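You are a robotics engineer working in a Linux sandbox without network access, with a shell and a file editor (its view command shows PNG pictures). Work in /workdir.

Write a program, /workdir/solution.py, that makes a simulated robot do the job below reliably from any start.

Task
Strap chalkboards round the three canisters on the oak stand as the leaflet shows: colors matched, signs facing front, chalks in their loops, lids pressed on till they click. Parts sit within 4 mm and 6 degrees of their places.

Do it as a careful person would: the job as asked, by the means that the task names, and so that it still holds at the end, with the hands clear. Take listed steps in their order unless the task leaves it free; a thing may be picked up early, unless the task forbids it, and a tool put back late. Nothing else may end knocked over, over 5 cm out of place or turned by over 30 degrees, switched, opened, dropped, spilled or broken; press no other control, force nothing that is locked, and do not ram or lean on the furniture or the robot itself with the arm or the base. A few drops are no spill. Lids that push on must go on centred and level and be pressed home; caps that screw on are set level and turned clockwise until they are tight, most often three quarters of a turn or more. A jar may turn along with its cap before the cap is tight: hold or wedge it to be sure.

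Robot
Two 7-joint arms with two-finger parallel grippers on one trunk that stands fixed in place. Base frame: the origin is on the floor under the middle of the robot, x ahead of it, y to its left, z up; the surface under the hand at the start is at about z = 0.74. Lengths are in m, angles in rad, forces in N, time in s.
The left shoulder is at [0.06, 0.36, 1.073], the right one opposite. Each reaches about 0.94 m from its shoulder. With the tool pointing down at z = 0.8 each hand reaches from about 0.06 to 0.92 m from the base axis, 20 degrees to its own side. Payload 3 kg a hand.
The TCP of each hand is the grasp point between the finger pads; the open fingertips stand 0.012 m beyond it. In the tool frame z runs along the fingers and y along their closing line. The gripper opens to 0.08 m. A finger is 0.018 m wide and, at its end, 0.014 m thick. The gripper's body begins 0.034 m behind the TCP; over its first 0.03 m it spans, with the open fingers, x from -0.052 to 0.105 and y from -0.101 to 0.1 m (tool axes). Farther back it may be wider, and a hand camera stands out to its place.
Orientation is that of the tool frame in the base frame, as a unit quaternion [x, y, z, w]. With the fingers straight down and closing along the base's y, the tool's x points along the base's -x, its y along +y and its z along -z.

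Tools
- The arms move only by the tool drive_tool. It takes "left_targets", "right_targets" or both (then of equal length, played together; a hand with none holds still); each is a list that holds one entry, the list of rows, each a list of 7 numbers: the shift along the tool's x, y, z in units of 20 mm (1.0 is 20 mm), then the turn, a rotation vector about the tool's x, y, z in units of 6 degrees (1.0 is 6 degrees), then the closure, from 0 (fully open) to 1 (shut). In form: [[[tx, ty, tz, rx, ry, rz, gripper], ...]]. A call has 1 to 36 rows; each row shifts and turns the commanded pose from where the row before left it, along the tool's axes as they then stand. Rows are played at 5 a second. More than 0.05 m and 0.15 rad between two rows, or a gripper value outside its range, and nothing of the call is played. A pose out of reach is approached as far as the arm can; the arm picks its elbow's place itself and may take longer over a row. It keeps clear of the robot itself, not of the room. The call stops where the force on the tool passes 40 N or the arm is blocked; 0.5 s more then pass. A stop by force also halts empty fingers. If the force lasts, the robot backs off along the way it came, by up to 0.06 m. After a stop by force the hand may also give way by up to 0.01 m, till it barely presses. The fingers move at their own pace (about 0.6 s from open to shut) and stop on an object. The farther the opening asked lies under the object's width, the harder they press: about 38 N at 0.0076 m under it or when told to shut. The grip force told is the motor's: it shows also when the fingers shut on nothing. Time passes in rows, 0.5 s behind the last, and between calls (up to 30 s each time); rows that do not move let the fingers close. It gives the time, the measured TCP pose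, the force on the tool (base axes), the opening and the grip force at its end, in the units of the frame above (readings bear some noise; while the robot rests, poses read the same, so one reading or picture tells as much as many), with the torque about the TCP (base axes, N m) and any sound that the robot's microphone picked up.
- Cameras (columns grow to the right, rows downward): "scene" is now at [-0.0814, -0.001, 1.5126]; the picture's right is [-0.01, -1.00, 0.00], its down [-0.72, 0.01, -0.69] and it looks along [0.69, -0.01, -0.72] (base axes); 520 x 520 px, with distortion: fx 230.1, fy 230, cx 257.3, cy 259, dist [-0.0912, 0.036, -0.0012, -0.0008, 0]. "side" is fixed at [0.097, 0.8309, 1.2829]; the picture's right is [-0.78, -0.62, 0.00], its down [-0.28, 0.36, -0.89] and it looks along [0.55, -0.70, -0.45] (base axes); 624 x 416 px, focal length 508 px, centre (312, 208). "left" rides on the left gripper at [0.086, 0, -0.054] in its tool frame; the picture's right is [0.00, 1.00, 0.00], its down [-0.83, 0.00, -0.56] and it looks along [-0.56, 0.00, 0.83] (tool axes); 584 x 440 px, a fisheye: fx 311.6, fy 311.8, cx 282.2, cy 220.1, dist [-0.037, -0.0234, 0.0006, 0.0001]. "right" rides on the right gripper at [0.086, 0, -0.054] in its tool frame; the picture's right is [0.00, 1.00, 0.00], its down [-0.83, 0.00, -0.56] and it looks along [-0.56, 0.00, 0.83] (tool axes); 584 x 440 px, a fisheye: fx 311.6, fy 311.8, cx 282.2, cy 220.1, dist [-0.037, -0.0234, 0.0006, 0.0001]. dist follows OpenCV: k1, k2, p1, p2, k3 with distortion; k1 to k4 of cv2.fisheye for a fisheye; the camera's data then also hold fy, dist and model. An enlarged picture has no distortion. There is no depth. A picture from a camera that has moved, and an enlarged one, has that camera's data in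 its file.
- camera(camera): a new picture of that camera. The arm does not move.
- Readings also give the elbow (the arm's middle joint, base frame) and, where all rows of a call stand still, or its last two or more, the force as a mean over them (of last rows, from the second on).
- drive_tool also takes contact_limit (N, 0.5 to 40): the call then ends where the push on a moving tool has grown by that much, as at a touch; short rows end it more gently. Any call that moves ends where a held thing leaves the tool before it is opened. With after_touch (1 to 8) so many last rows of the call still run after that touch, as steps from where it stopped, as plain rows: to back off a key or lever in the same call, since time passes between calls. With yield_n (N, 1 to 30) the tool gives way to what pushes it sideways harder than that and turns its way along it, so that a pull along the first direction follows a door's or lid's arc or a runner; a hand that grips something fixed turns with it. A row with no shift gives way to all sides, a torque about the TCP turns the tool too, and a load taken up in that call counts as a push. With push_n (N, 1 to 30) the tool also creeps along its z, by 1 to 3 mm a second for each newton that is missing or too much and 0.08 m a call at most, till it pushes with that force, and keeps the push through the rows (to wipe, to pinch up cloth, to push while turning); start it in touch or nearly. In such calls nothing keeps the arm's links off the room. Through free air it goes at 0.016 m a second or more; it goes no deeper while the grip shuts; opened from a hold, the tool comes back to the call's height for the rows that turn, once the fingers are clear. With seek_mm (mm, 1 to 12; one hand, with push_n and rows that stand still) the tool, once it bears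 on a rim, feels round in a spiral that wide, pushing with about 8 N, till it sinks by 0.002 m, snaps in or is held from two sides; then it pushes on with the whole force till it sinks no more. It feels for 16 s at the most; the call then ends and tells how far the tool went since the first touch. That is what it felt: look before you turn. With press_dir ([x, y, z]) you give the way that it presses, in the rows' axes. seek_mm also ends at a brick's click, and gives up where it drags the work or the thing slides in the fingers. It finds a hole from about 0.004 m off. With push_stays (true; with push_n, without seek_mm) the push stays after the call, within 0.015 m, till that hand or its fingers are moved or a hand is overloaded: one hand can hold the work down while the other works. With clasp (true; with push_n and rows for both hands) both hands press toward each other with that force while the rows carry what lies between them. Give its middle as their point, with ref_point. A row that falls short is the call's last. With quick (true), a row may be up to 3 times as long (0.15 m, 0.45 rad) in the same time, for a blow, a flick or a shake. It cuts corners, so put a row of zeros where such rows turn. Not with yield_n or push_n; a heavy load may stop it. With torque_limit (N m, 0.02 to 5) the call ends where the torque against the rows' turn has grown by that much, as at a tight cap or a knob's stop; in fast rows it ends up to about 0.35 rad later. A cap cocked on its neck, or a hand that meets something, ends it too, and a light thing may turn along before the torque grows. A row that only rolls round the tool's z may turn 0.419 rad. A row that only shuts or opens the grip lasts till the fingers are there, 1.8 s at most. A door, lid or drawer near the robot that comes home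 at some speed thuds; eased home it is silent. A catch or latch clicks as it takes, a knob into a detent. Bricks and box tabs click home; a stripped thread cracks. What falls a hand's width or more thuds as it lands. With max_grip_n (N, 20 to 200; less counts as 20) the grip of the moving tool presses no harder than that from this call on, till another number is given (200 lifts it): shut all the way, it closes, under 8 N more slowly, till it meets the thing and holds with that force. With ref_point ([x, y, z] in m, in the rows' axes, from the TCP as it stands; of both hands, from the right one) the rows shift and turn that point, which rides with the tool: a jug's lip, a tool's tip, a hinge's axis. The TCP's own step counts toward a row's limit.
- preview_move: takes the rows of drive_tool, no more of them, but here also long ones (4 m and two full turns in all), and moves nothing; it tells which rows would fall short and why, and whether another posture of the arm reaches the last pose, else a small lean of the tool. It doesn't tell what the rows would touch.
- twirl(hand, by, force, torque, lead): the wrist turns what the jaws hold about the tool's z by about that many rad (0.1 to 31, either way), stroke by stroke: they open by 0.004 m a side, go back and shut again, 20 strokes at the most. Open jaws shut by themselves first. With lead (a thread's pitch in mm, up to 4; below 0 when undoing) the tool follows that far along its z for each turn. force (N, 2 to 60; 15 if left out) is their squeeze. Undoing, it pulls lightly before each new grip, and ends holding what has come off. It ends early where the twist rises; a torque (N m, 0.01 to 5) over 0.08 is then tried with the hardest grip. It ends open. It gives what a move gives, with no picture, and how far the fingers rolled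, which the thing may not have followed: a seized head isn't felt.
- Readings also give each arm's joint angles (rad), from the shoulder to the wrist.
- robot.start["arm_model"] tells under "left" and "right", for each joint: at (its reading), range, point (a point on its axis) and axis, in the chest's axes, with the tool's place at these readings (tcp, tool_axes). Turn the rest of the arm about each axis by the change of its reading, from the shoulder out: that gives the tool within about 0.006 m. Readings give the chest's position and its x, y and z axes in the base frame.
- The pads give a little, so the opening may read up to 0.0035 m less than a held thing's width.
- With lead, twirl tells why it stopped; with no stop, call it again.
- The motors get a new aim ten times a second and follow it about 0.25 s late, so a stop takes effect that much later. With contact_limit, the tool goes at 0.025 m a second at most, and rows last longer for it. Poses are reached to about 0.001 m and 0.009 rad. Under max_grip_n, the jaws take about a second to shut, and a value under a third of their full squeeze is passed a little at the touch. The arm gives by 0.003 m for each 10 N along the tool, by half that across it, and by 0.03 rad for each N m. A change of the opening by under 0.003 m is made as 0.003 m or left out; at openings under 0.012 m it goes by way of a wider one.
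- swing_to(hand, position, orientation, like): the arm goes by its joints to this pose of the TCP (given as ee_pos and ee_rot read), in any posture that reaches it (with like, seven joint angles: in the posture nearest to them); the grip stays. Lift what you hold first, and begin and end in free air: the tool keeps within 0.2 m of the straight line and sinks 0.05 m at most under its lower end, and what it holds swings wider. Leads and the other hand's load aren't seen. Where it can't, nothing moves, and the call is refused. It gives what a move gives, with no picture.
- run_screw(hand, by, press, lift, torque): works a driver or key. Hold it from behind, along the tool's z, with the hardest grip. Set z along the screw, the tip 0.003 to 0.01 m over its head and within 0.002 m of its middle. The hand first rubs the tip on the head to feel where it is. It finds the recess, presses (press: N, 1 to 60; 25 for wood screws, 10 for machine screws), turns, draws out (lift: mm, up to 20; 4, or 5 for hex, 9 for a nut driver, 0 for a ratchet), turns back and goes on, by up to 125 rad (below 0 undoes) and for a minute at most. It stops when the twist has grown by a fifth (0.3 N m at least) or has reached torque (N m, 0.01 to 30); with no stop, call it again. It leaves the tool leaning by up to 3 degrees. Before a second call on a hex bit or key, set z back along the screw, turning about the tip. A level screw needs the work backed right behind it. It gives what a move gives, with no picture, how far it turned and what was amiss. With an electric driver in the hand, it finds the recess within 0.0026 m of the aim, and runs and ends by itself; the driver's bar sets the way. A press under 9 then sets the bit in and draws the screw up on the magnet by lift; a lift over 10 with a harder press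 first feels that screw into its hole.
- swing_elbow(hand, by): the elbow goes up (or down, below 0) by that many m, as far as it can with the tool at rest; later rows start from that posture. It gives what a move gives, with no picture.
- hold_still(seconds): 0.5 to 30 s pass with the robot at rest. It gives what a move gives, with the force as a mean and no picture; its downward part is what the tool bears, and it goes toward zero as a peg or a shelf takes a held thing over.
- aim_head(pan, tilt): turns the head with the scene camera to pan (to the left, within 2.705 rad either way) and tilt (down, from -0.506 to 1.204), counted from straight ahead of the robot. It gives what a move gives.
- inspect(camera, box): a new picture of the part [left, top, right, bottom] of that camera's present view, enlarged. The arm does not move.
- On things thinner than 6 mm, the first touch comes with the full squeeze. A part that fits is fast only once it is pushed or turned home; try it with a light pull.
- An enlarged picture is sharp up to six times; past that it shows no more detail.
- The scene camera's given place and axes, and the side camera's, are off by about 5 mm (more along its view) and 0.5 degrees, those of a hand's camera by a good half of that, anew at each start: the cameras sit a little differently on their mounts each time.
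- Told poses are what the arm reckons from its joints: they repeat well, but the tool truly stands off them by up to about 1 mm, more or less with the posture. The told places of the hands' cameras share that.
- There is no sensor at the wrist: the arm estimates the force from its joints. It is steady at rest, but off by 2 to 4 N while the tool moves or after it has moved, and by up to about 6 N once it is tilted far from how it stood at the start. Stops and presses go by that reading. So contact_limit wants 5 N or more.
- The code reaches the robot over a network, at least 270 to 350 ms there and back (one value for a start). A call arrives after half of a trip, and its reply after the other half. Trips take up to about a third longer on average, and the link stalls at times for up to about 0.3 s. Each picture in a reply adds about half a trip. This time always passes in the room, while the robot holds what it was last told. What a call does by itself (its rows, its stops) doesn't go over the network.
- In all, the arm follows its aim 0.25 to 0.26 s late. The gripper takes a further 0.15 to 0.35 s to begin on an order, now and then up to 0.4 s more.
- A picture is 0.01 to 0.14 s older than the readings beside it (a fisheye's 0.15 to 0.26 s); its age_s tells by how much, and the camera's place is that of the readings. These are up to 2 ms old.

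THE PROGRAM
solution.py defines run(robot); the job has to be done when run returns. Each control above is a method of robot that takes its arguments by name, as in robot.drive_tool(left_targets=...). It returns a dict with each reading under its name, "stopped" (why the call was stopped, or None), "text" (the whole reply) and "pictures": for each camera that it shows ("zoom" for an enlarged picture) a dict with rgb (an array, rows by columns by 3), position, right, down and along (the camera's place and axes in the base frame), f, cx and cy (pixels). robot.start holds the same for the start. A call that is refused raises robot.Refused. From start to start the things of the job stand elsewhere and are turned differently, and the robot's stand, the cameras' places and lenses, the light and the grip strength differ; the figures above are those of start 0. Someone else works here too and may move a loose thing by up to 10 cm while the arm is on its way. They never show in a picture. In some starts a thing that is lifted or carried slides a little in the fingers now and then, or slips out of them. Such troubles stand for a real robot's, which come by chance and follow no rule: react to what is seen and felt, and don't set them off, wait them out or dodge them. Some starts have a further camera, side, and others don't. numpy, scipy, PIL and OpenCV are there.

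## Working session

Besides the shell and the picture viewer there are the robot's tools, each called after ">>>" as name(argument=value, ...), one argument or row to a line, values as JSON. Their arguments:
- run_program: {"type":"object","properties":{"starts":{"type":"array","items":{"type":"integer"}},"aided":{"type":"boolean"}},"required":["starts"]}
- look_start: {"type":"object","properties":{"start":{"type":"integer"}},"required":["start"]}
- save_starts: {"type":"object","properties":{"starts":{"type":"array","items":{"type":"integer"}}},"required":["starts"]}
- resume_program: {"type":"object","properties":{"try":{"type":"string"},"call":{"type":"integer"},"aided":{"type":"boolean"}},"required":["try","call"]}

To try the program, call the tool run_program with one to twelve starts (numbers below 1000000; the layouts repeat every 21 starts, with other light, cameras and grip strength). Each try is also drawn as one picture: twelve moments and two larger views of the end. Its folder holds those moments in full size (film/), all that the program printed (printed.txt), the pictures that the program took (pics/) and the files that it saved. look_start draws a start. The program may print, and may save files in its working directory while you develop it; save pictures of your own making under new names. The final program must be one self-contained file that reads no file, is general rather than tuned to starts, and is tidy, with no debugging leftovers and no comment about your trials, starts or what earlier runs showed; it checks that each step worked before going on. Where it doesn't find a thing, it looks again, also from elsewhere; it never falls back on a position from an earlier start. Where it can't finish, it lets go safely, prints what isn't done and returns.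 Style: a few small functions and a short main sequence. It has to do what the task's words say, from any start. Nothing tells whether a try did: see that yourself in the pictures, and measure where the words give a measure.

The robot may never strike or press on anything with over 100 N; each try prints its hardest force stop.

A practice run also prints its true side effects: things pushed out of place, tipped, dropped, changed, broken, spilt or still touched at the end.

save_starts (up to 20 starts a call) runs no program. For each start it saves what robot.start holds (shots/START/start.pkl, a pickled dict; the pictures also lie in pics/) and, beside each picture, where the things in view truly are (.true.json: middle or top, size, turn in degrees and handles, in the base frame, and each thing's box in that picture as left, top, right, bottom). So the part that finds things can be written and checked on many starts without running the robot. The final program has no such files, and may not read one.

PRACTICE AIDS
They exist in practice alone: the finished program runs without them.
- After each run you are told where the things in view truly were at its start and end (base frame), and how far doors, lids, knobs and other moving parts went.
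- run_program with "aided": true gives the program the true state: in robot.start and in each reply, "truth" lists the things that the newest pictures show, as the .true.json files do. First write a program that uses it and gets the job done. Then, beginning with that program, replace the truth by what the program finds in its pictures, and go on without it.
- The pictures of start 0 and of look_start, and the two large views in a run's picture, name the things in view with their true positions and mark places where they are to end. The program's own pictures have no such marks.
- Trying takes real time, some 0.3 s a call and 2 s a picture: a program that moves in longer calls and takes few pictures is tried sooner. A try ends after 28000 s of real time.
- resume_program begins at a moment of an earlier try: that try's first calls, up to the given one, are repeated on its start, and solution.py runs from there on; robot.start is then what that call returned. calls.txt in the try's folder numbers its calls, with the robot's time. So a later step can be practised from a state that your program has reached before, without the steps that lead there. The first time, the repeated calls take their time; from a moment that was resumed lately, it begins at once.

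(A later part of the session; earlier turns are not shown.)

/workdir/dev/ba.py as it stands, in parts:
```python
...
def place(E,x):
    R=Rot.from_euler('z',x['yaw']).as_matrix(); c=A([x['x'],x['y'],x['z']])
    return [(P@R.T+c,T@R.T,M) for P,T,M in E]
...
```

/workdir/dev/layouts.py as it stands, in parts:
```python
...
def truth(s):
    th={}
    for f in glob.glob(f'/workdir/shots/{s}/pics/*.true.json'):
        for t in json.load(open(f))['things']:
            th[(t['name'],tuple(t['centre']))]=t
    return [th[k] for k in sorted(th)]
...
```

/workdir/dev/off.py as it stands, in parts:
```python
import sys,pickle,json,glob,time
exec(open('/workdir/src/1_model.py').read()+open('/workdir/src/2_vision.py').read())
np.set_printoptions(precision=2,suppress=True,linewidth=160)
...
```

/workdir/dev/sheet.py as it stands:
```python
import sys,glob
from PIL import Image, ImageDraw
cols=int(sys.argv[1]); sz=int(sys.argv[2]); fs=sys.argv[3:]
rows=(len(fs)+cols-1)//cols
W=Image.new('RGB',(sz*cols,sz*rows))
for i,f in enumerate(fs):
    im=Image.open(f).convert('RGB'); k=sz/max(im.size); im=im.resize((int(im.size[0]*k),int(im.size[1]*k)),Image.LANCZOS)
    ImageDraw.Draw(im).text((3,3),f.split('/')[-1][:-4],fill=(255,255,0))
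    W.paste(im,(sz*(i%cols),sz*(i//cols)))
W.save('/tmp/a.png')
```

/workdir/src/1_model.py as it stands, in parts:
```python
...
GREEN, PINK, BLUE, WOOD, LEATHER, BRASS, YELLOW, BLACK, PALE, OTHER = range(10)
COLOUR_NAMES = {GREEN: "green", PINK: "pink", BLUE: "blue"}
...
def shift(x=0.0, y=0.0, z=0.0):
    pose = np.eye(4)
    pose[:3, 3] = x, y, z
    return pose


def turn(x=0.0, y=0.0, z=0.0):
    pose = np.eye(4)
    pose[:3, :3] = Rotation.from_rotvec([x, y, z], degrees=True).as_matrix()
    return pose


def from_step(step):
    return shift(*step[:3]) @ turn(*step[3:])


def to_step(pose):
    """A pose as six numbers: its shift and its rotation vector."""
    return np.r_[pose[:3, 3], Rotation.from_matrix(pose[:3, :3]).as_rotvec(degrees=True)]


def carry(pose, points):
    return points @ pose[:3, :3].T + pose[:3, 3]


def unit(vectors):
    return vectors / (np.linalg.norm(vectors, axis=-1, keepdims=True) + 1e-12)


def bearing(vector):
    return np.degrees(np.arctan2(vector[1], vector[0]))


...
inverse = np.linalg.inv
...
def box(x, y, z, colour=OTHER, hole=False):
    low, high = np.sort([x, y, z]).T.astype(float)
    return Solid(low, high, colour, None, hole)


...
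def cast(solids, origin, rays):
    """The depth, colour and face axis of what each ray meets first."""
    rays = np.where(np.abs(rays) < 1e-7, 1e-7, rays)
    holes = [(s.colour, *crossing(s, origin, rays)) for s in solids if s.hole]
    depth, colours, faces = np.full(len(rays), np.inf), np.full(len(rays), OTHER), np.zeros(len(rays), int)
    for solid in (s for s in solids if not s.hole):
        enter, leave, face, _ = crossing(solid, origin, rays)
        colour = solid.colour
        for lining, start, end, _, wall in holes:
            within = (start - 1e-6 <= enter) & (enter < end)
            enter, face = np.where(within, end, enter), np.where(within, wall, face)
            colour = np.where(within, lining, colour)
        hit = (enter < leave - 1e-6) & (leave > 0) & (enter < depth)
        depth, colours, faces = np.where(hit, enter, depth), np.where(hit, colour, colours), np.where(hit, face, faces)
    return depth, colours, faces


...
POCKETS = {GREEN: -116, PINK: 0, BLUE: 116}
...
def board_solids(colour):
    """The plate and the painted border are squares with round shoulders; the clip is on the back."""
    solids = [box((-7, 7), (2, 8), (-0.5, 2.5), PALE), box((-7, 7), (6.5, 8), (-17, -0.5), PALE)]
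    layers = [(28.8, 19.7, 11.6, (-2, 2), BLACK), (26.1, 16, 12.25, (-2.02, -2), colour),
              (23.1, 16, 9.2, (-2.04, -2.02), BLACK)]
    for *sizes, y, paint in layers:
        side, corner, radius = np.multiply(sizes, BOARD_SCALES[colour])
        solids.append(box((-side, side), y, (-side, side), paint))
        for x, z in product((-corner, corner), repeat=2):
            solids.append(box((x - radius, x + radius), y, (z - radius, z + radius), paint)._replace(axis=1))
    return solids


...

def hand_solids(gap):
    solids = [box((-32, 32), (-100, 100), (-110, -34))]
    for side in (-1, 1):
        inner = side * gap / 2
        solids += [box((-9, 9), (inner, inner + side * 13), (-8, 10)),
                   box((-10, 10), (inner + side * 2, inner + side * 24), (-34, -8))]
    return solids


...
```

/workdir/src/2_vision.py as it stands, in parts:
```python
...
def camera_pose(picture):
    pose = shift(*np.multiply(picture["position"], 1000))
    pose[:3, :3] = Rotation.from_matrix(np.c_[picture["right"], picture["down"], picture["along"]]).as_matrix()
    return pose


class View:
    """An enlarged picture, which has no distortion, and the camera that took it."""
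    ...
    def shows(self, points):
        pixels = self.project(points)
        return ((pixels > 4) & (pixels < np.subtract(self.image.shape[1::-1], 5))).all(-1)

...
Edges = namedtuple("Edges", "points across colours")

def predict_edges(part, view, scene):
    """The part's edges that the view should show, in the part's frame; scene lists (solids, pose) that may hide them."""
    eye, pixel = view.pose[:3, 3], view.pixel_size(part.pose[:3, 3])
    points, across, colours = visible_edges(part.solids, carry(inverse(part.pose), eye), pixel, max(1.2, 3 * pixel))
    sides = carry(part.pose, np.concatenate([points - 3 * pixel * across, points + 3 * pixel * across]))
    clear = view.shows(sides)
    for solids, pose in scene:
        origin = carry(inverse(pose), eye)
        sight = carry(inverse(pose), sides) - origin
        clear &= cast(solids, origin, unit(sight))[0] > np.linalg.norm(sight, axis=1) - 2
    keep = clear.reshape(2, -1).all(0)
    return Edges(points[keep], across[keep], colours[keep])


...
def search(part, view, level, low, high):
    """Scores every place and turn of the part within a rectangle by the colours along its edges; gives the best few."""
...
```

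View /tmp/a.png

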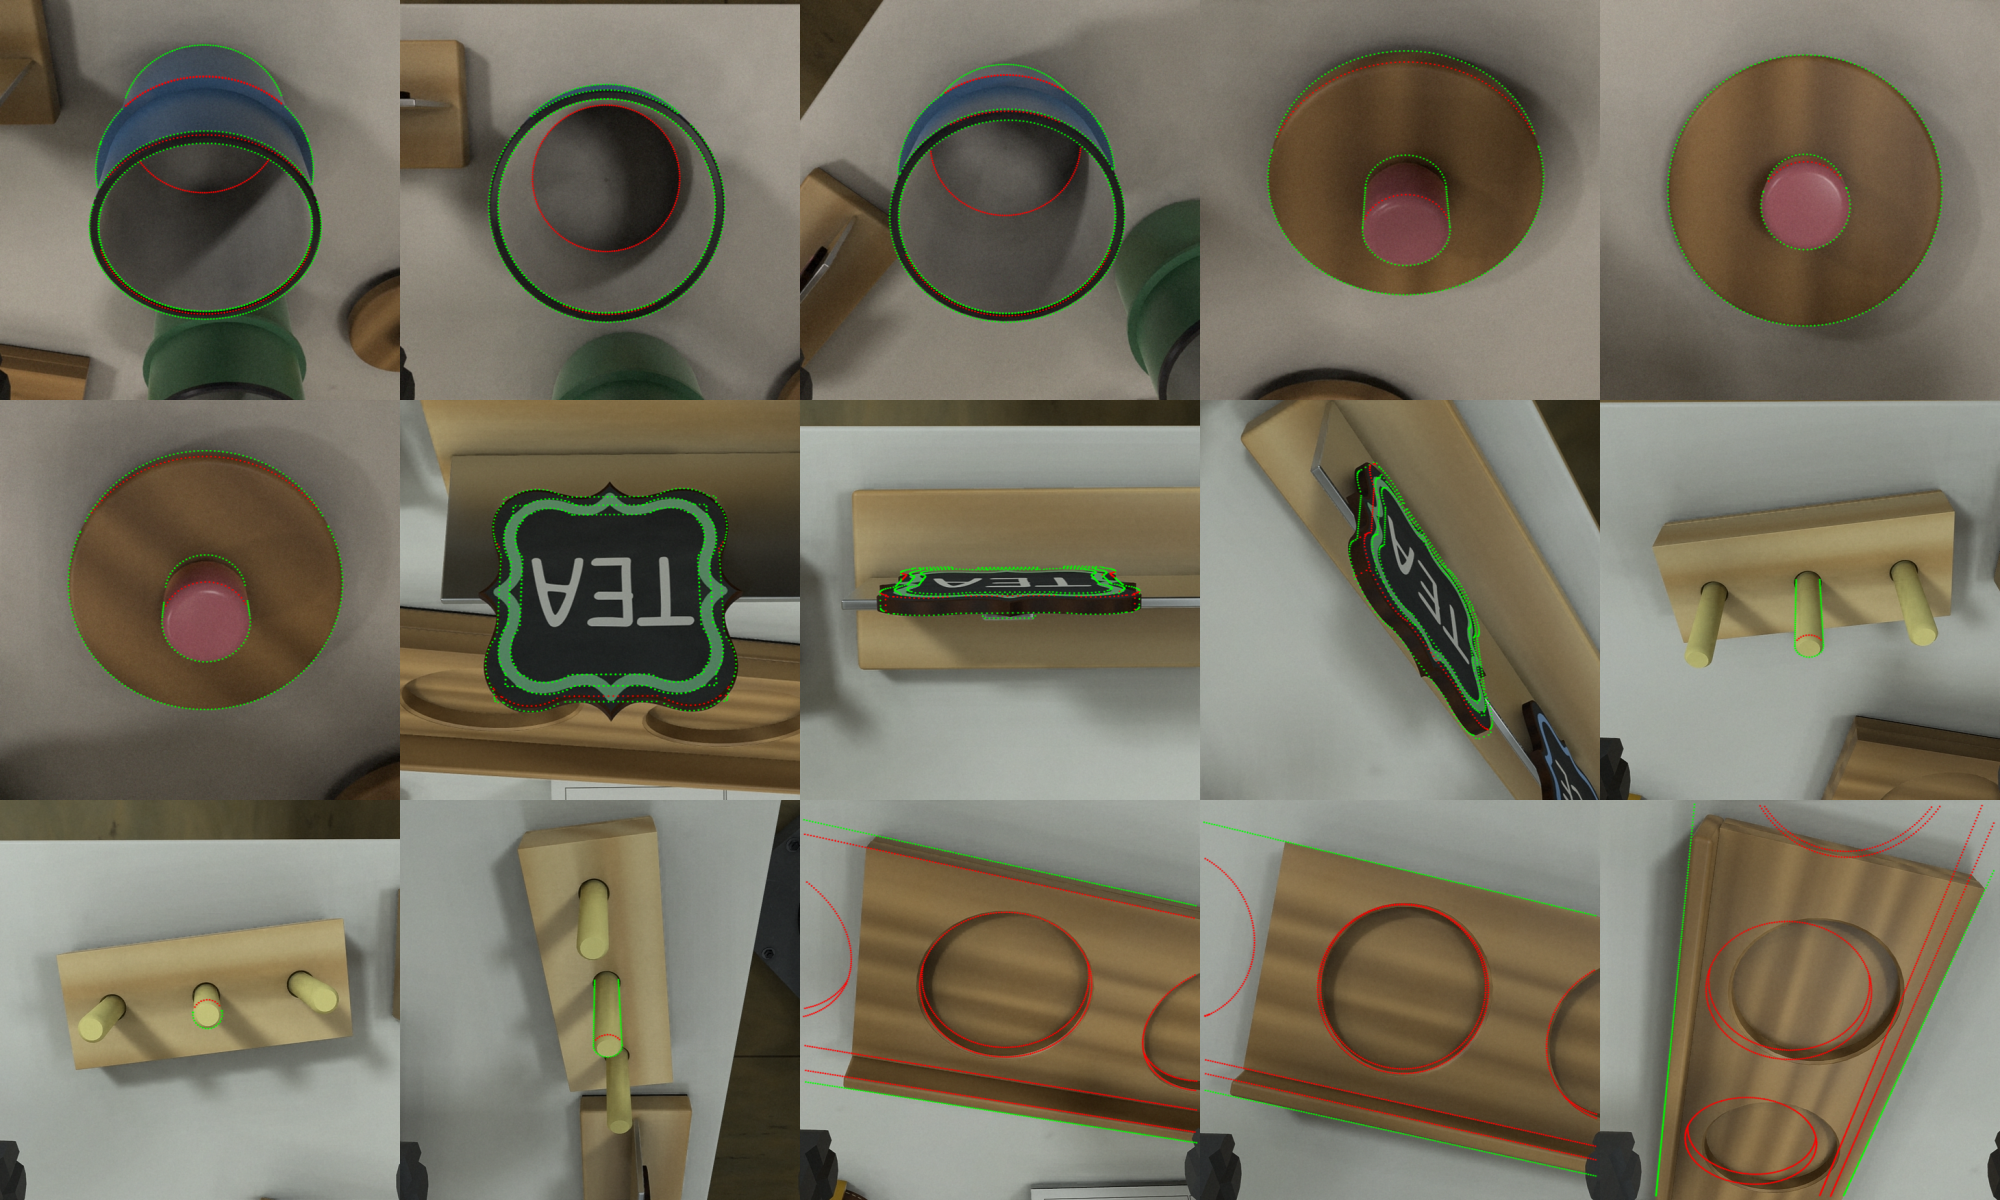

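```bash
cd /workdir; python3 - <<'E'
m=open('src/1_model.py').read()
m=m.replace('''        solids.append(box((-side, side), y, (-side, side), paint))
''','''        solids += [box((-x, x), y, (-z, z), paint) for x, z in ((side, corner), (corner, side))]
''')
a=m.index('def hand_solids'); 
m=m[:a]+'''def finger_solids(gap):
    return [solid for side in (-1, 1) for solid in (
        box((-9, 9), (side * gap / 2, side * (gap / 2 + 13)), (-8, 10.5)),
        box((-10, 10), (side * (gap / 2 + 2), side * (gap / 2 + 24)), (-34, -8)))]


PALM = box((-32, 32), (-100, 100), (-110, -34))
PALM_AND_CAMERA = box((-52, 105), (-101, 101), (-75, -34))
RACK = [box((-58, 58), (2.5, 4.5), (-60, -1)), box((-58, 58), (-32, 38), (-60, -40))]
HOLDER = [box((-24, 24), (-24, 24), (-5, 20))]
DOWN = turn(y=180)

Grasp = namedtuple("Grasp", "cost pose width")


def pinches(point, width, headings, cost=0, leans=(0, 12, -12, 22, -22, 32, -32, 42, -42)):
    """Grasps from above at a point of a part; a hand that leans about its closing line reaches farther."""
    return [Grasp(cost + (lean / 15) ** 2, shift(*point) @ shift(z=min(abs(lean) / 8, 3)) @ turn(z=heading) @ DOWN @ turn(y=lean), width)
            for heading in headings for lean in leans]


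# core, size: height and radius of the patch with the part's telling colour. grain: the step of a search.
# turns: the ways it may face, as seen from the camera; a round part has only one. entry: how deep it slides
# into its place. height, support: how high over the table and on what it waits.
Kind = namedtuple("Kind", "name solids colour core size grain turns grasps entry height support", defaults=(0, ()))
STAND = Kind("stand", stand_solids, WOOD, 18, 50, 12, range(0, 360, 5),
             pinches((0, 56, 31), 8, (0, 180), leans=(0, 12, -12)), 0)
CANISTER = Kind("canister", canister_solids, None, 50, 55, 4, [0], pinches((0, 38.5, 79), 3, (0, 180)), 8)
STRAP = Kind("strap", strap_solids, LEATHER, 9, 55, 4, range(0, 360, 10),
             pinches((0, -53, 13), 22.3, [-90]) + pinches((0, -53, 13), 22.3, [90], cost=6), 38)
BOARD = Kind("chalkboard", board_solids, None, 0, 32, 3, range(-140, -39, 10), pinches((0, 0, 32), 4, (0, 180)), 17, 60, RACK)
LID = Kind("lid", lid_solids, None, 27, 10, 4, [0], pinches((0, 0, 27), 24, [0]), 7)
CHALK = Kind("chalk", chalk_solids, YELLOW, 45, 8, 2, [0], pinches((0, 0, 57), 10, [0]), 16, 5, HOLDER)


class Part:
    """A part of the set; its place is the pose seat in the frame of its host."""

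    def __init__(self, kind, colour=None, host=None, seat=None):
        self.kind, self.host, self.seat = kind, host, seat
        self.solids = kind.solids(colour)
        self.colour = colour if kind.colour is None else kind.colour
        self.name = f"{kind.name} ({COLOUR_NAMES[colour]})" if host else kind.name
        self.round = len(kind.turns) == 1
        self.pose, self.placed = None, False


def canister_set():
    """All parts, in the order of the leaflet."""
    stand = Part(STAND)
    canisters = {c: Part(CANISTER, c, stand, shift(x, -4, 10)) for c, x in POCKETS.items()}
    straps = {c: Part(STRAP, c, canisters[c], shift(z=52)) for c in POCKETS}
    return [stand, *canisters.values(), *straps.values(),
            *(Part(BOARD, c, straps[c], shift(0, -55.5, 18.5)) for c in POCKETS),
            *(Part(LID, c, canisters[c], shift(z=83)) for c in POCKETS),
            *(Part(CHALK, c, straps[c], shift(52.6, 0, 2)) for c in POCKETS)]
'''
open('src/1_model.py','w').write(m)
E
cat > src/3_arm.py <<'E'


# ---------------------------------------------------------------- the robot

class Setback(Exception):
    """A step did not work; the table is looked over again before the next try."""


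class Camera:
    def __init__(self, robot, name):
        self.robot, self.name, self.mount = robot, name, np.eye(4)
        self.lens = robot.camera(camera=name)["pictures"][name]

    def zoom(self, told, point, radius):
        """An enlarged picture of a ball round a point, from the camera's present pose."""
        x, y, z = carry(inverse(told), point)
        off_axis, focal = np.hypot(x, y) + 1e-9, self.lens["f"]
        spread = np.arctan2(off_axis, z) if self.lens.get("model") == "fisheye" else off_axis / z
        size = np.array(self.lens["rgb"].shape[1::-1])
        half = min(focal * np.arctan2(radius, z if spread == off_axis / z else np.hypot(off_axis, z)), size.min() / 2)
        middle = np.clip([self.lens["cx"], self.lens["cy"]] + focal * spread * np.array([x, y]) / off_axis, half, size - half)
        reply = self.robot.inspect(camera=self.name, box=[int(edge) for edge in (*(middle - half), *(middle + half))])
        return View(reply["pictures"]["zoom"], self)


class Arm:
    MAX_STRETCH, MAX_TWIST = 702, 152

    def __init__(self, robot, side):
        self.robot, self.side, self.sign = robot, side, 1 if side == "left" else -1
        self.shoulder = np.multiply(robot.start["chest position"], 1000) + [60, 360 * self.sign, 0]
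        self.home = shift(300, 700 * self.sign, self.shoulder[2] + 25) @ DOWN
        self.read(robot.start)
        self.aim, self.opening = self.tcp, self.gap
        self.camera = Camera(robot, side)
        self.eye = inverse(self.tcp) @ camera_pose(self.camera.lens)

    def read(self, reply):
        self.tcp = shift(*np.multiply(reply[self.side + "_ee_pos"], 1000))
        self.tcp[:3, :3] = Rotation.from_quat(reply[self.side + "_ee_rot"]).as_matrix()
        self.gap, self.heard = 1000 * reply[self.side + "_finger_gap"], reply["text"]

    def look(self, point, radius):
        return self.camera.zoom(self.tcp @ self.eye, point, radius)

    def twist(self, pose):
        """How far the wrist is turned from the middle of its range, and the hand's yaw counted on from there."""
        middle = bearing(pose[:3, 3] - self.shoulder) - 45 * self.sign
        twist = (bearing(pose[:3, 1]) - 90 - middle + 180) % 360 - 180
        return twist, middle + twist

    def effort(self, pose):
        """A cost that grows toward the arm's limits and is infinite beyond them."""
        wrist = pose[:3, 3] - 207 * pose[:3, 2] - self.shoulder
        along = wrist @ pose[:3, 2]
        stretch, twist = np.hypot(along, np.sqrt(wrist @ wrist - along ** 2) - 88), abs(self.twist(pose)[0])
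        if stretch > self.MAX_STRETCH or twist > self.MAX_TWIST:
            return np.inf
        return (max(stretch - 650, 0) / 35) ** 2 + 0.6 * (twist / self.MAX_TWIST) ** 2

    def line(self, start, end, step):
        """Poses along a straight line, with the wrist turning the way that its range allows."""
        yaw0, yaw1 = self.twist(start)[1], self.twist(end)[1]
        lean, way = turn(z=-yaw0) @ start, end[:3, 3] - start[:3, 3]
        tilt = to_step(inverse(lean) @ turn(z=-yaw1) @ end)[3:]
        count = int(max(np.linalg.norm(way) / step, (abs(yaw1 - yaw0) + np.linalg.norm(tilt)) / 8)) + 1
        for share in np.arange(1, count + 1) / count:
            pose = turn(z=yaw0 + share * (yaw1 - yaw0)) @ lean @ turn(*share * tilt)
            pose[:3, 3] = start[:3, 3] + share * way
            yield pose

    def move(self, *goals, step=45, **options):
        """Drives through the goals; gives the reason if it was stopped."""
        poses = [pose for start, end in zip((self.aim, *goals), goals) for pose in self.line(start, end, step)]
        for first in range(0, len(poses), 36):
            path = [self.aim, *poses[first:first + 36]]
            rows = [[*map(float, to_step(inverse(a) @ b) / ([20] * 3 + [6] * 3)), float(np.clip(1 - self.opening / 80, 0, 1))]
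                    for a, b in zip(path, path[1:])]
            reply = self.robot.drive_tool(**{self.side + "_targets": [rows]}, **options)
            self.read(reply)
            miss = to_step(inverse(path[-1]) @ self.tcp)
            lost = reply["stopped"] or np.abs(miss).max() > 3
            self.aim = self.tcp if lost else path[-1] @ from_step(0.3 * miss)
            if reply["stopped"]:
                return reply["stopped"]
        return None

    def go(self, *goals, step=45, within=3.0):
        """Moves through free air and makes sure of arriving."""
        for _ in range(4):
            stopped = self.move(*goals, step=step)
            if stopped:
                raise Setback(f"the {self.side} arm was stopped: {stopped}")
            goals = goals[-1:]
            miss = np.abs(to_step(inverse(goals[0]) @ self.tcp))
            if miss.max() < within:
                return
        if miss.max() > 3:
            raise Setback(f"the {self.side} arm fell short")

    def grip(self, opening):
        self.opening = opening
        self.move(*[self.aim] * 5)
E
cat > src/4_plan.py <<'E'


# ---------------------------------------------------------------- planning

Plan = namedtuple("Plan", "cost arm grasp start goal")
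JAW_ROOM = 12


def lattice(solids, spacing):
    grids = [np.meshgrid(*(np.linspace(a, b, int((b - a) / spacing) + 2) for a, b in zip(s.low, s.high))) for s in solids]
    return np.concatenate([np.stack(grid, -1).reshape(-1, 3) for grid in grids])


PALM_POINTS = lattice([PALM_AND_CAMERA], 12)


def covered(points, scene, margin):
    """Whether any of the points is in or under something, or within the margin of that."""
    for solids, pose in scene:
        grown = [s._replace(low=s.low - margin, high=s.high + margin) if not s.hole else s for s in solids]
        local = carry(inverse(pose), points)
        size = np.linalg.norm(np.abs([corner for s in grown for corner in s[:2]]).max(0))
        local = local[np.linalg.norm(points[:, :2] - pose[:2, 3], axis=1) < size]
        if len(local) and np.isfinite(cast(grown, local, np.tile(pose[2, :3], (len(local), 1)))[0]).any():
            return True
    return False


def hand_fits(cell, tcp, grasp, scene):
    """Whether the open hand can come straight down to this pose."""
    palm, fingers = carry(tcp, PALM_POINTS), carry(tcp, lattice(finger_solids(grasp.width + JAW_ROOM), 4))
    return palm[:, 2].min() > cell.level + 6 and not covered(palm, scene, 5) and not covered(fingers, scene, 0.5)


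def leaflet_cost(cell, tcp):
    """The leaflet leans back behind the stand; the less the hand reaches over there, the better."""
    x, y, z = (carry(tcp, PALM_POINTS) - cell.stand.pose[:3, 3]).T
    return np.max((x - 85 - 0.35 * z) * (np.abs(y) < 400), initial=0) / 15


def easiest_hold(cell, arm, part, pose, grasp):
    """The cost of holding the part so at this pose, and that pose, spun as suits the arm if the part is round."""
    others = cell.scene(part)
    spun = [pose @ turn(z=spin) for spin in (range(0, 360, 15) if part.round else [0])]
    options = [(arm.effort(p @ grasp.pose), p) for p in spun]
    options = [(cost + leaflet_cost(cell, p @ grasp.pose) + view_cost(arm, part, p, grasp, others), p)
               for cost, p in options if cost < np.inf]
    for cost, p in sorted(options, key=lambda option: option[0]):
        if hand_fits(cell, p @ grasp.pose, grasp, [*others, (part.solids, p)]):
            return cost, p
    return np.inf, pose


def view_cost(arm, part, pose, grasp, scene):
    """A chalk's loop is small, and the hand's camera must see it past the lids."""
    if part.kind is not CHALK:
        return 0
    mouth = carry(pose, np.array([0, 0, 24.0]))
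    eye = (shift(z=35) @ pose @ grasp.pose @ arm.eye)[:3, 3]
    return 5 * hidden(mouth + np.array([[8, 0, 0], [-8, 0, 0], [0, 8, 0], [0, -8, 0]]), eye, scene).mean()


def plan_move(cell, part, start, goal):
    """The easiest way for one arm to take the part from start to goal; its cost is infinite if there is none."""
    best = Plan(np.inf, None, None, start, goal)
    for grasp, arm in product(sorted(part.kind.grasps, key=lambda g: g.cost), cell.arms):
        if grasp.cost < best.cost:
            setting, end = easiest_hold(cell, arm, part, goal, grasp)
            if grasp.cost + setting < best.cost:
                taking, begin = easiest_hold(cell, arm, part, start, grasp)
                best = min(best, Plan(grasp.cost + setting + taking, arm, grasp, begin, end), key=lambda plan: plan.cost)
    return best
E
python3 - <<'E'
v=open('/workdir/src/2_vision.py').read()
a=v.index('    clear = view.shows(sides)'); b=v.index('    return Edges(')
v=v[:a]+'''    keep = (view.shows(sides) & ~hidden(sides, eye, scene)).reshape(2, -1).all(0)
'''+v[b:]
v=v.replace('''def predict_edges''','''def hidden(points, eye, scene):
    """Which of the points the scene, a list of (solids, pose), hides from the eye."""
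    blocked = np.zeros(len(points), bool)
    for solids, pose in scene:
        origin = carry(inverse(pose), eye)
        sight = carry(inverse(pose), points) - origin
        blocked |= cast(solids, origin, unit(sight))[0] < np.linalg.norm(sight, axis=1) - 2
    return blocked


def predict_edges''').replace("in the part's frame; scene lists (solids, pose) that may hide them.","in the part's frame.")
open('/workdir/src/2_vision.py','w').write(v)
E
cat > dev/plantest.py <<'E'
import sys,time,glob; sys.path.insert(0,'/workdir/dev')
exec(''.join(open(f).read() for f in sorted(glob.glob('/workdir/src/[1-4]*.py'))))
from layouts import truth
def fake_arm(side):
    a=Arm.__new__(Arm); a.side=side; a.sign=1 if side=='left' else -1; a.shoulder=np.array([60,360*a.sign,1073.]); a.eye=shift(86,0,-54); return a
class C:
    def scene(s,*skip): return [(p.solids,p.pose) for p in s.parts if p not in skip and p.pose is not None]+s.fixtures
def true_pose(t,kind):
    P=shift(t['centre'][0]*1e3,t['centre'][1]*1e3,740+kind.height)@turn(z=t['yaw'])
    return P@shift(-8.5,4.5) if kind is STRAP else P@shift(0,-3) if kind is BOARD else P
def cell(s):
    c=C(); c.parts=canister_set(); c.stand=c.parts[0]; c.level=740; c.arms=[fake_arm('left'),fake_arm('right')]; c.fixtures=[]
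    T=truth(s)
    for p in c.parts:
        k=p.kind; ts=[t for t in T if t['name'].endswith(k.name) and (k.colour is not None or COLOUR_NAMES[p.colour] in t['name'])]
        if not ts: continue
        T.remove(ts[0]); p.pose=true_pose(ts[0],k)
        if k.support: c.fixtures.append((k.support,p.pose))
    return c
if __name__=='__main__':
  for s in map(int,sys.argv[1:]):
    c=cell(s); out=[]; t=time.time()
    if c.stand.pose[1,0]>0: c.stand.pose=c.stand.pose@turn(z=180)
    for p in c.parts[1:]:
        goal=p.host.pose@p.seat
        if p.pose is None: out.append('?'); p.pose=goal; continue
        twins=[q for q in c.parts if q.kind is p.kind and q.colour==p.colour and not q.placed and q.pose is not None]
        pl,q=min(((plan_move(c,q,q.pose,goal),q) for q in twins),key=lambda a:a[0].cost); q.pose=p.pose
        if pl.arm: out.append('%s%+03d/%-4.1f'%(pl.arm.side[0],round(np.degrees(np.arcsin(pl.grasp.pose[2,0]))),pl.cost))
        else: out.append('  NONE   ')
        p.pose=goal; p.placed=True
    print('%2d'%s,' | '.join(' '.join(out[i:i+3]) for i in range(0,15,3)),round(time.time()-t))
E
python3 dev/plantest.py $(seq 0 9) > /tmp/p1 & python3 dev/plantest.py $(seq 10 19) > /tmp/p2; wait; cat /tmp/p1 /tmp/p2
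```

```text
 0   NONE      NONE      NONE    |   NONE    r+12/1.4  r+12/4.0  | l+00/0.0  l+00/0.1  r+00/0.0  | l+22/10.2 l-12/0.9  l-22/3.5  | l-12/0.7  r-12/0.7  r+00/0.0  10
 1   NONE      NONE      NONE    |   NONE    r+12/1.5    NONE    | l+00/0.0  l+00/0.4  r+00/0.0  | l-12/1.6  l-12/1.6  l-22/4.1  | l-12/0.9  r-12/1.1  r+00/0.1  8
 2   NONE      NONE      NONE    | r+00/1.1  r+00/0.8  r+00/6.1  | r+00/0.3  r+00/0.0  r+00/0.0  | l-22/3.7  r-22/3.7    NONE    | r-12/0.7  r+00/0.0  r+00/0.0  8
 3   NONE      NONE      NONE    | r+12/1.7  r+00/0.8  r+00/4.7  | l+00/0.0  r+00/0.0  r+00/0.0  | l+00/0.8  l-12/0.7  l-12/1.9  | l+00/0.4  r+00/0.0  r+00/0.0  11
 4   NONE      NONE      NONE    | r-12/6.8  r+00/6.2  r+12/7.0  | l+00/0.0  r+00/0.0  r+00/0.0  | l-12/0.7  l-22/2.9    NONE    | r-12/0.8  r+00/0.1  r+00/0.0  8
 5   NONE      NONE      NONE    | r+12/2.0  r+00/0.9  r+00/11.0 | l-12/0.7  r+00/0.1  r+00/0.0  | l-12/2.4  l-22/3.9    NONE    | r-12/2.3  r-12/0.7  r+00/0.2  7
 6   NONE      NONE      NONE    | r+00/1.0  r+00/6.2  r+12/12.4 | l+00/0.0  r+00/0.0  r+00/0.0  | l-12/3.8  l-12/0.9  l-22/3.3  | r+00/0.2  r+00/0.0  r+00/0.0  10
 7   NONE      NONE      NONE    |   NONE    r+12/2.6  r+00/1.4  | l+00/0.0  l-12/1.0  r+00/0.5  | l-22/4.4  l-12/2.5    NONE    | l-12/1.1  r-22/2.9  r-12/1.1  6
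 8   NONE      NONE      NONE    | r+00/6.1    NONE      NONE    | r+00/0.1  r+00/0.1  r+00/0.1  | l-22/7.4  r+00/0.1  r+32/6.8  | r+00/0.0  r+00/0.0  r+00/0.0  10
 9   NONE      NONE      NONE    | r+00/0.8  r+00/6.1    NONE    | r+00/0.0  r+00/0.0  r+00/0.1  | l-12/4.7  l-12/1.2  l+42/10.0 | r+00/0.0  r+00/0.0  r+00/0.0  13
10   NONE      NONE      NONE    | r+12/2.8  r+00/1.3  r+12/5.4  | l+00/0.1  r+00/0.4  r+00/0.0  | l-12/1.1  l-22/4.1    NONE    | l-12/2.4  r-12/0.9  r-12/0.6  7
11   NONE      NONE      NONE    | r+00/0.7  r+00/6.1    NONE    | r+00/0.0  r+00/0.0  r+00/0.0  | l-12/0.8  r-22/3.0  r+42/10.3 | r-12/0.6  r+00/0.0  r+00/0.0  10
12   NONE      NONE      NONE    | r+00/1.0  r+00/6.5    NONE    | l+00/0.0  r+00/0.0  r+00/0.0  | l+00/0.7  l-12/0.7  l-22/3.0  | l+00/0.0  r+00/0.0  r+00/0.0  13
13   NONE      NONE      NONE    | r+12/1.4  r+00/6.1    NONE    | r+00/1.0  r+00/0.0  r+00/0.0  | l+32/6.0  r-22/3.5    NONE    | r-12/1.5  r-12/0.7  r-12/0.7  7
14   NONE      NONE      NONE    | r+12/1.8  r+00/0.8    NONE    | l+00/0.0  r+00/0.0  r+00/0.0  | l-12/1.1  l-12/1.4  l+32/7.0  | l-12/0.7  r-12/0.6  r+00/0.0  8
15   NONE      NONE      NONE    | r+00/0.8  r+12/1.4  r+12/1.8  | r+00/0.0  r+00/0.0  r+00/0.0  | l-12/1.3  l-12/2.4    NONE    | r+00/0.5  r+00/0.0  r+00/0.0  9
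16   NONE      NONE      NONE    | r+12/2.4  r+00/6.2    NONE    | l+00/0.9  r+00/0.1  r+00/0.0  | l-12/2.2  l+32/6.4    NONE    | r-12/2.3  r-12/0.7  r+00/0.1  7
17   NONE      NONE      NONE    | r+00/1.1  r+00/5.5  r+00/6.2  | r+00/0.3  r+00/0.0  r+00/0.0  | l-12/2.5  l-22/3.5    NONE    | r+00/0.5  r+00/0.0  r+00/0.0  8
18   NONE      NONE      NONE    | r+12/2.5  r+00/0.7    NONE    | l+00/0.0  l+00/0.0  r+00/0.0  | l-12/0.7  l+00/0.3  l-12/2.0  | l+00/0.0  r-12/0.6  r+00/0.0  10
19   NONE      NONE      NONE    | r+00/0.8  r+00/0.9  r-12/16.7 | r+00/0.0  r+00/0.0  r+00/0.1  | l-12/3.8  l-12/2.6    NONE    | r+00/0.0  r+00/0.0  r+00/0.0  11
```

```bash
cd /workdir; sed -i 's/        colour = solid.colour$/        enter, colour = np.maximum(enter, 0), solid.colour/; s/hit = (enter < leave - 1e-6) \& (leave > 0) \& (enter < depth)/hit = (enter < leave - 1e-6) \& (enter < depth)/' src/1_model.py; S=runs/007_start6; ls $S/film $S/pics | head -60; python3 dev/sheet.py 3 560 $S/strap_side.png $S/strap_side2.png $S/board_side.png $S/lid_side.png $S/board_scene.png start0/pics/000_side.png
```

```text
runs/007_start6/film:
00_0s.png
01_10s.png
02_27s.png
03_41s.png
04_54s.png
05_65s.png
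06_87s.png
07_98s.png
08_117s.png
09_135s.png
10_160s.png
11_176s.png

runs/007_start6/pics:
000_left.json
000_left.png
000_right.json
000_right.png
000_scene.json
000_scene.png
000_side.json
000_side.png
005_scene.json
005_scene.png
006_zoom.json
006_zoom.png
007_zoom.json
007_zoom.png
016_zoom.json
016_zoom.png
017_zoom.json
017_zoom.png
022_zoom.json
022_zoom.png
023_side.json
023_side.png
032_side.json
032_side.png
036_side.json
036_side.png
040_zoom.json
040_zoom.png
043_side.json
043_side.png
046_side.json
046_side.png
050_zoom.json
050_zoom.png
051_left.json
051_left.png
052_side.json
052_side.png
056_side.json
056_side.png
059_side.json
059_side.png
070_side.json
070_side.png
071_side.json
```

View /tmp/a.png

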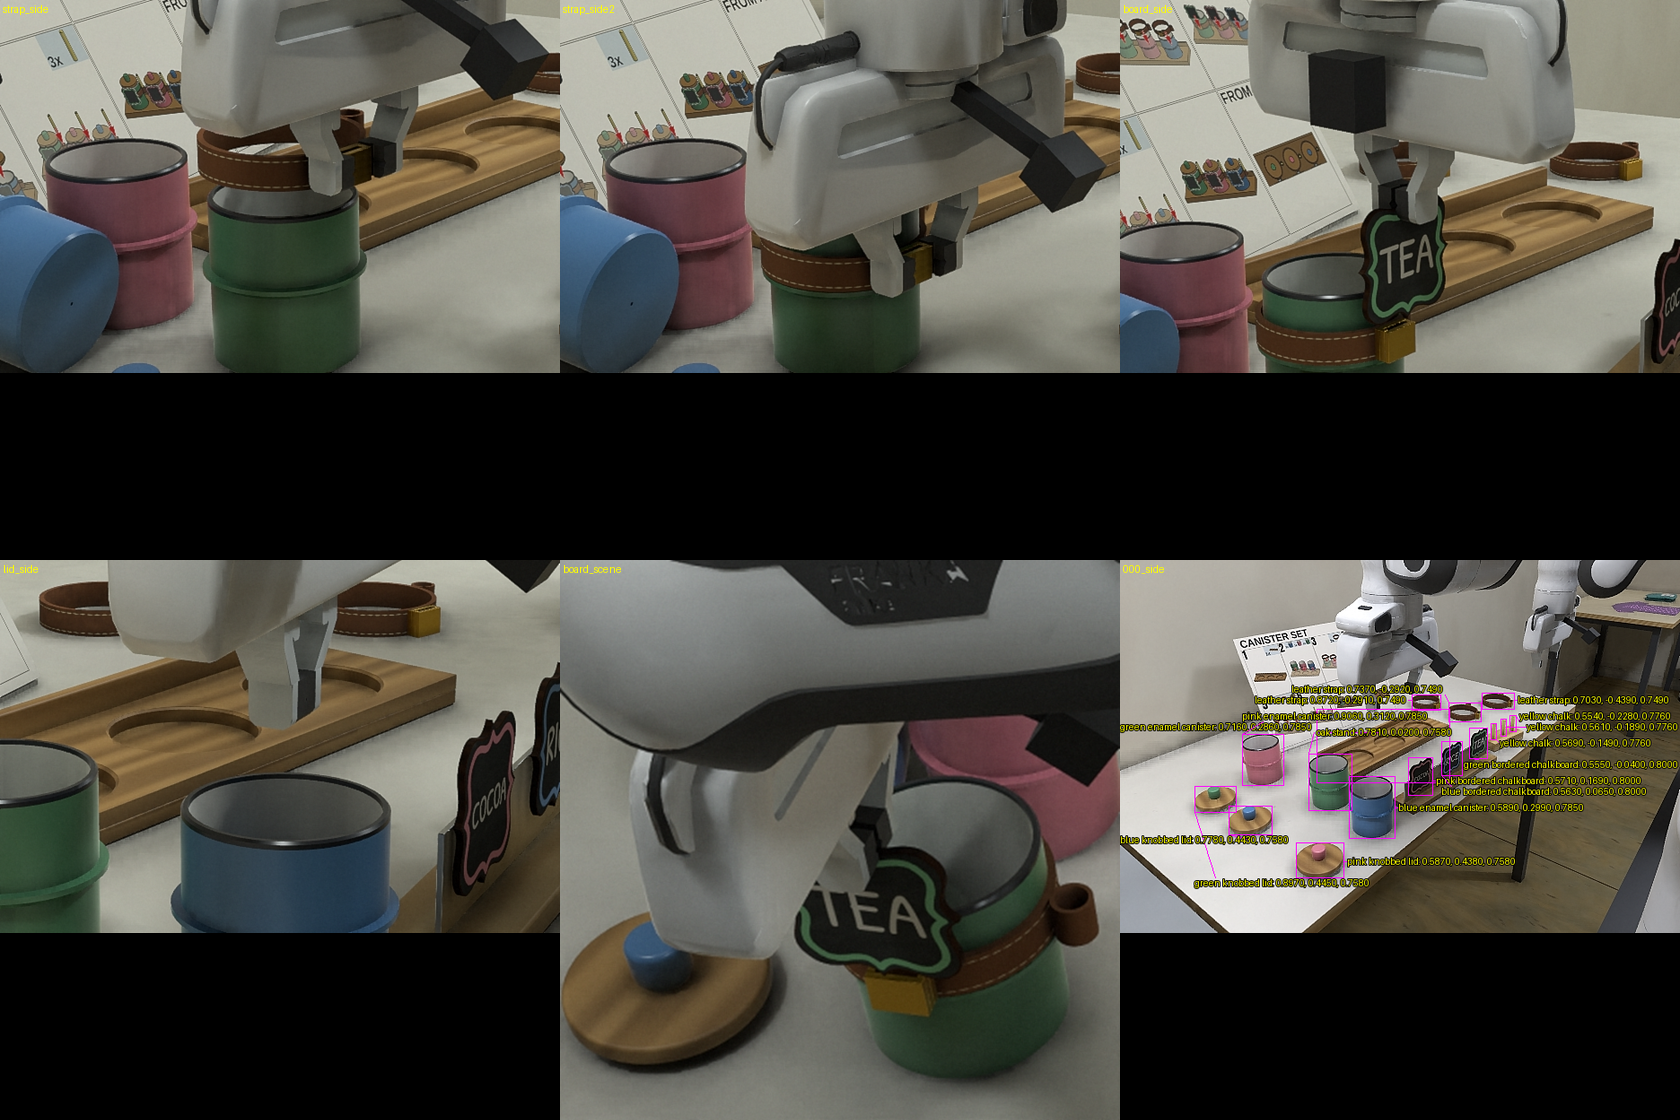

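```bash
cd /workdir; python3 - <<'E'
m=open('src/1_model.py').read()
m=m.replace('''PALM = box((-32, 32), (-100, 100), (-110, -34))
PALM_AND_CAMERA = box((-52, 105), (-101, 101), (-75, -34))
''','''PALM = [box((-22, 22), (-101, 101), (-60, -35)), box((-33, 33), (-101, 101), (-110, -60))]
CAMERA_BAR = box((-52, 105), (-22, 22), (-80, -36))
''')
open('src/1_model.py','w').write(m)
E
sed -i 's/lattice(\[PALM_AND_CAMERA\], 12)/lattice([*PALM, CAMERA_BAR], 13)/' src/4_plan.py
python3 dev/plantest.py $(seq 0 9) > /tmp/p1 & python3 dev/plantest.py $(seq 10 19) > /tmp/p2; wait; cat /tmp/p1 /tmp/p2
```

```text
 0   NONE      NONE      NONE    |   NONE    r+12/1.4  r+12/3.4  | l+00/0.0  l+00/0.1  r+00/0.0  | l+22/5.7  l-12/0.9  l-22/3.3  | l-12/0.7  r-12/0.7  r+00/0.0  10
 1   NONE      NONE      NONE    |   NONE    r+12/1.5    NONE    | l+00/0.0  l+00/0.4  r+00/0.0  | l-12/1.6  l-12/1.6  l-22/4.0  | l-12/0.9  r-12/1.1  r+00/0.1  8
 2   NONE      NONE      NONE    | r+00/1.1  r+00/0.8  r+00/6.1  | r+00/0.3  r+00/0.0  r+00/0.0  | l-22/3.6  r-22/3.6    NONE    | r-12/0.7  r+00/0.0  r+00/0.0  8
 3   NONE      NONE      NONE    | r+12/1.7  r+00/0.8  r+12/3.5  | l+00/0.0  r+00/0.0  r+00/0.0  | l+00/0.1  l-12/0.6  l-12/1.9  | l+00/0.4  r+00/0.0  r+00/0.0  11
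 4   NONE      NONE      NONE    | r+12/1.3  r+12/5.6  r+00/6.1  | l+00/0.0  r+00/0.0  r+00/0.0  | l-12/0.7  l-22/2.8    NONE    | r-12/0.8  r+00/0.1  r+00/0.0  10
 5   NONE      NONE      NONE    | r+12/2.0  r+00/0.9  r+00/10.3 | l-12/0.7  r+00/0.1  r+00/0.0  | l-12/2.4  l-22/3.7    NONE    | r-12/2.3  r-12/0.7  r+00/0.2  9
 6   NONE      NONE      NONE    | r+00/0.7  r+00/6.2  r+12/10.9 | l+00/0.0  r+00/0.0  r+00/0.0  | l-12/3.6  l-12/0.9  l-22/3.2  | r+00/0.2  r+00/0.0  r+00/0.0  12
 7   NONE      NONE      NONE    |   NONE    r+12/2.4  r+12/1.5  | l+00/0.0  l-12/1.0  r+00/0.5  | l-22/4.2  l-22/2.5  l+42/10.3 | l-12/1.1  r-22/2.9  r-12/1.1  6
 8   NONE      NONE      NONE    | r+00/6.1    NONE      NONE    | r+00/0.1  r+00/0.1  r+00/0.1  | l-22/7.2  r+00/0.1  r+32/6.8  | r+00/0.0  r+00/0.0  r+00/0.0  12
 9   NONE      NONE      NONE    | r+00/0.8  r+00/6.1    NONE    | r+00/0.0  r+00/0.0  r+00/0.1  | l-12/3.5  l-12/1.2  l+42/10.0 | r+00/0.0  r+00/0.0  r+00/0.0  15
10   NONE      NONE      NONE    | r+12/2.8  r+00/1.3  r+12/4.6  | l+00/0.1  r+00/0.4  r+00/0.0  | l-12/1.1  l-22/3.9    NONE    | l-12/2.4  r-12/0.9  r-12/0.6  7
11   NONE      NONE      NONE    | r+00/0.7  r+00/6.1    NONE    | r+00/0.0  r+00/0.0  r+00/0.0  | l-12/0.8  r-22/3.0  r+42/10.3 | r-12/0.6  r+00/0.0  r+00/0.0  11
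12   NONE      NONE      NONE    | r+00/1.0  r+12/3.2    NONE    | l+00/0.0  r+00/0.0  r+00/0.0  | l+00/0.6  l-12/0.6  l-22/2.7  | l+00/0.0  r+00/0.0  r+00/0.0  12
13   NONE      NONE      NONE    | r+12/1.4  r+00/6.1  r-12/8.2  | r+00/1.0  r+00/0.0  r+00/0.0  | l-22/4.6  r-22/3.5    NONE    | r-12/1.5  r-12/0.7  r-12/0.7  7
14   NONE      NONE      NONE    | r+12/1.8  r+00/0.8  r+12/4.8  | l+00/0.0  r+00/0.0  r+00/0.0  | l-12/1.0  l-12/1.4  l+32/6.7  | l-12/0.7  r-12/0.6  r+00/0.0  10
15   NONE      NONE      NONE    | r+00/0.7  r+00/0.8  r+12/1.7  | r+00/0.0  r+00/0.0  r+00/0.0  | l-12/0.8  l-12/2.4    NONE    | r+00/0.5  r+00/0.0  r+00/0.0  11
16   NONE      NONE      NONE    | r+12/2.4  r+00/6.2    NONE    | l+00/0.9  r+00/0.1  r+00/0.0  | l-12/2.2  l+32/6.3    NONE    | r-12/2.3  r-12/0.7  r+00/0.1  8
17   NONE      NONE      NONE    | r+00/1.1  r+12/3.4  r+00/6.2  | r+00/0.3  r+00/0.0  r+00/0.0  | l-12/1.9  l-22/3.5    NONE    | r+00/0.5  r+00/0.0  r+00/0.0  9
18   NONE      NONE      NONE    | r+12/2.5  r+00/0.7  r+12/7.8  | l+00/0.0  l+00/0.0  r+00/0.0  | l-12/0.6  l+00/0.3  l-12/2.0  | l+00/0.0  r-12/0.6  r+00/0.0  13
19   NONE      NONE      NONE    | r+00/0.8  r+00/0.9  r-12/15.1 | r+00/0.0  r+00/0.0  r+00/0.1  | l-12/3.7  l-22/2.5    NONE    | r+00/0.0  r+00/0.0  r+00/0.0  13
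```

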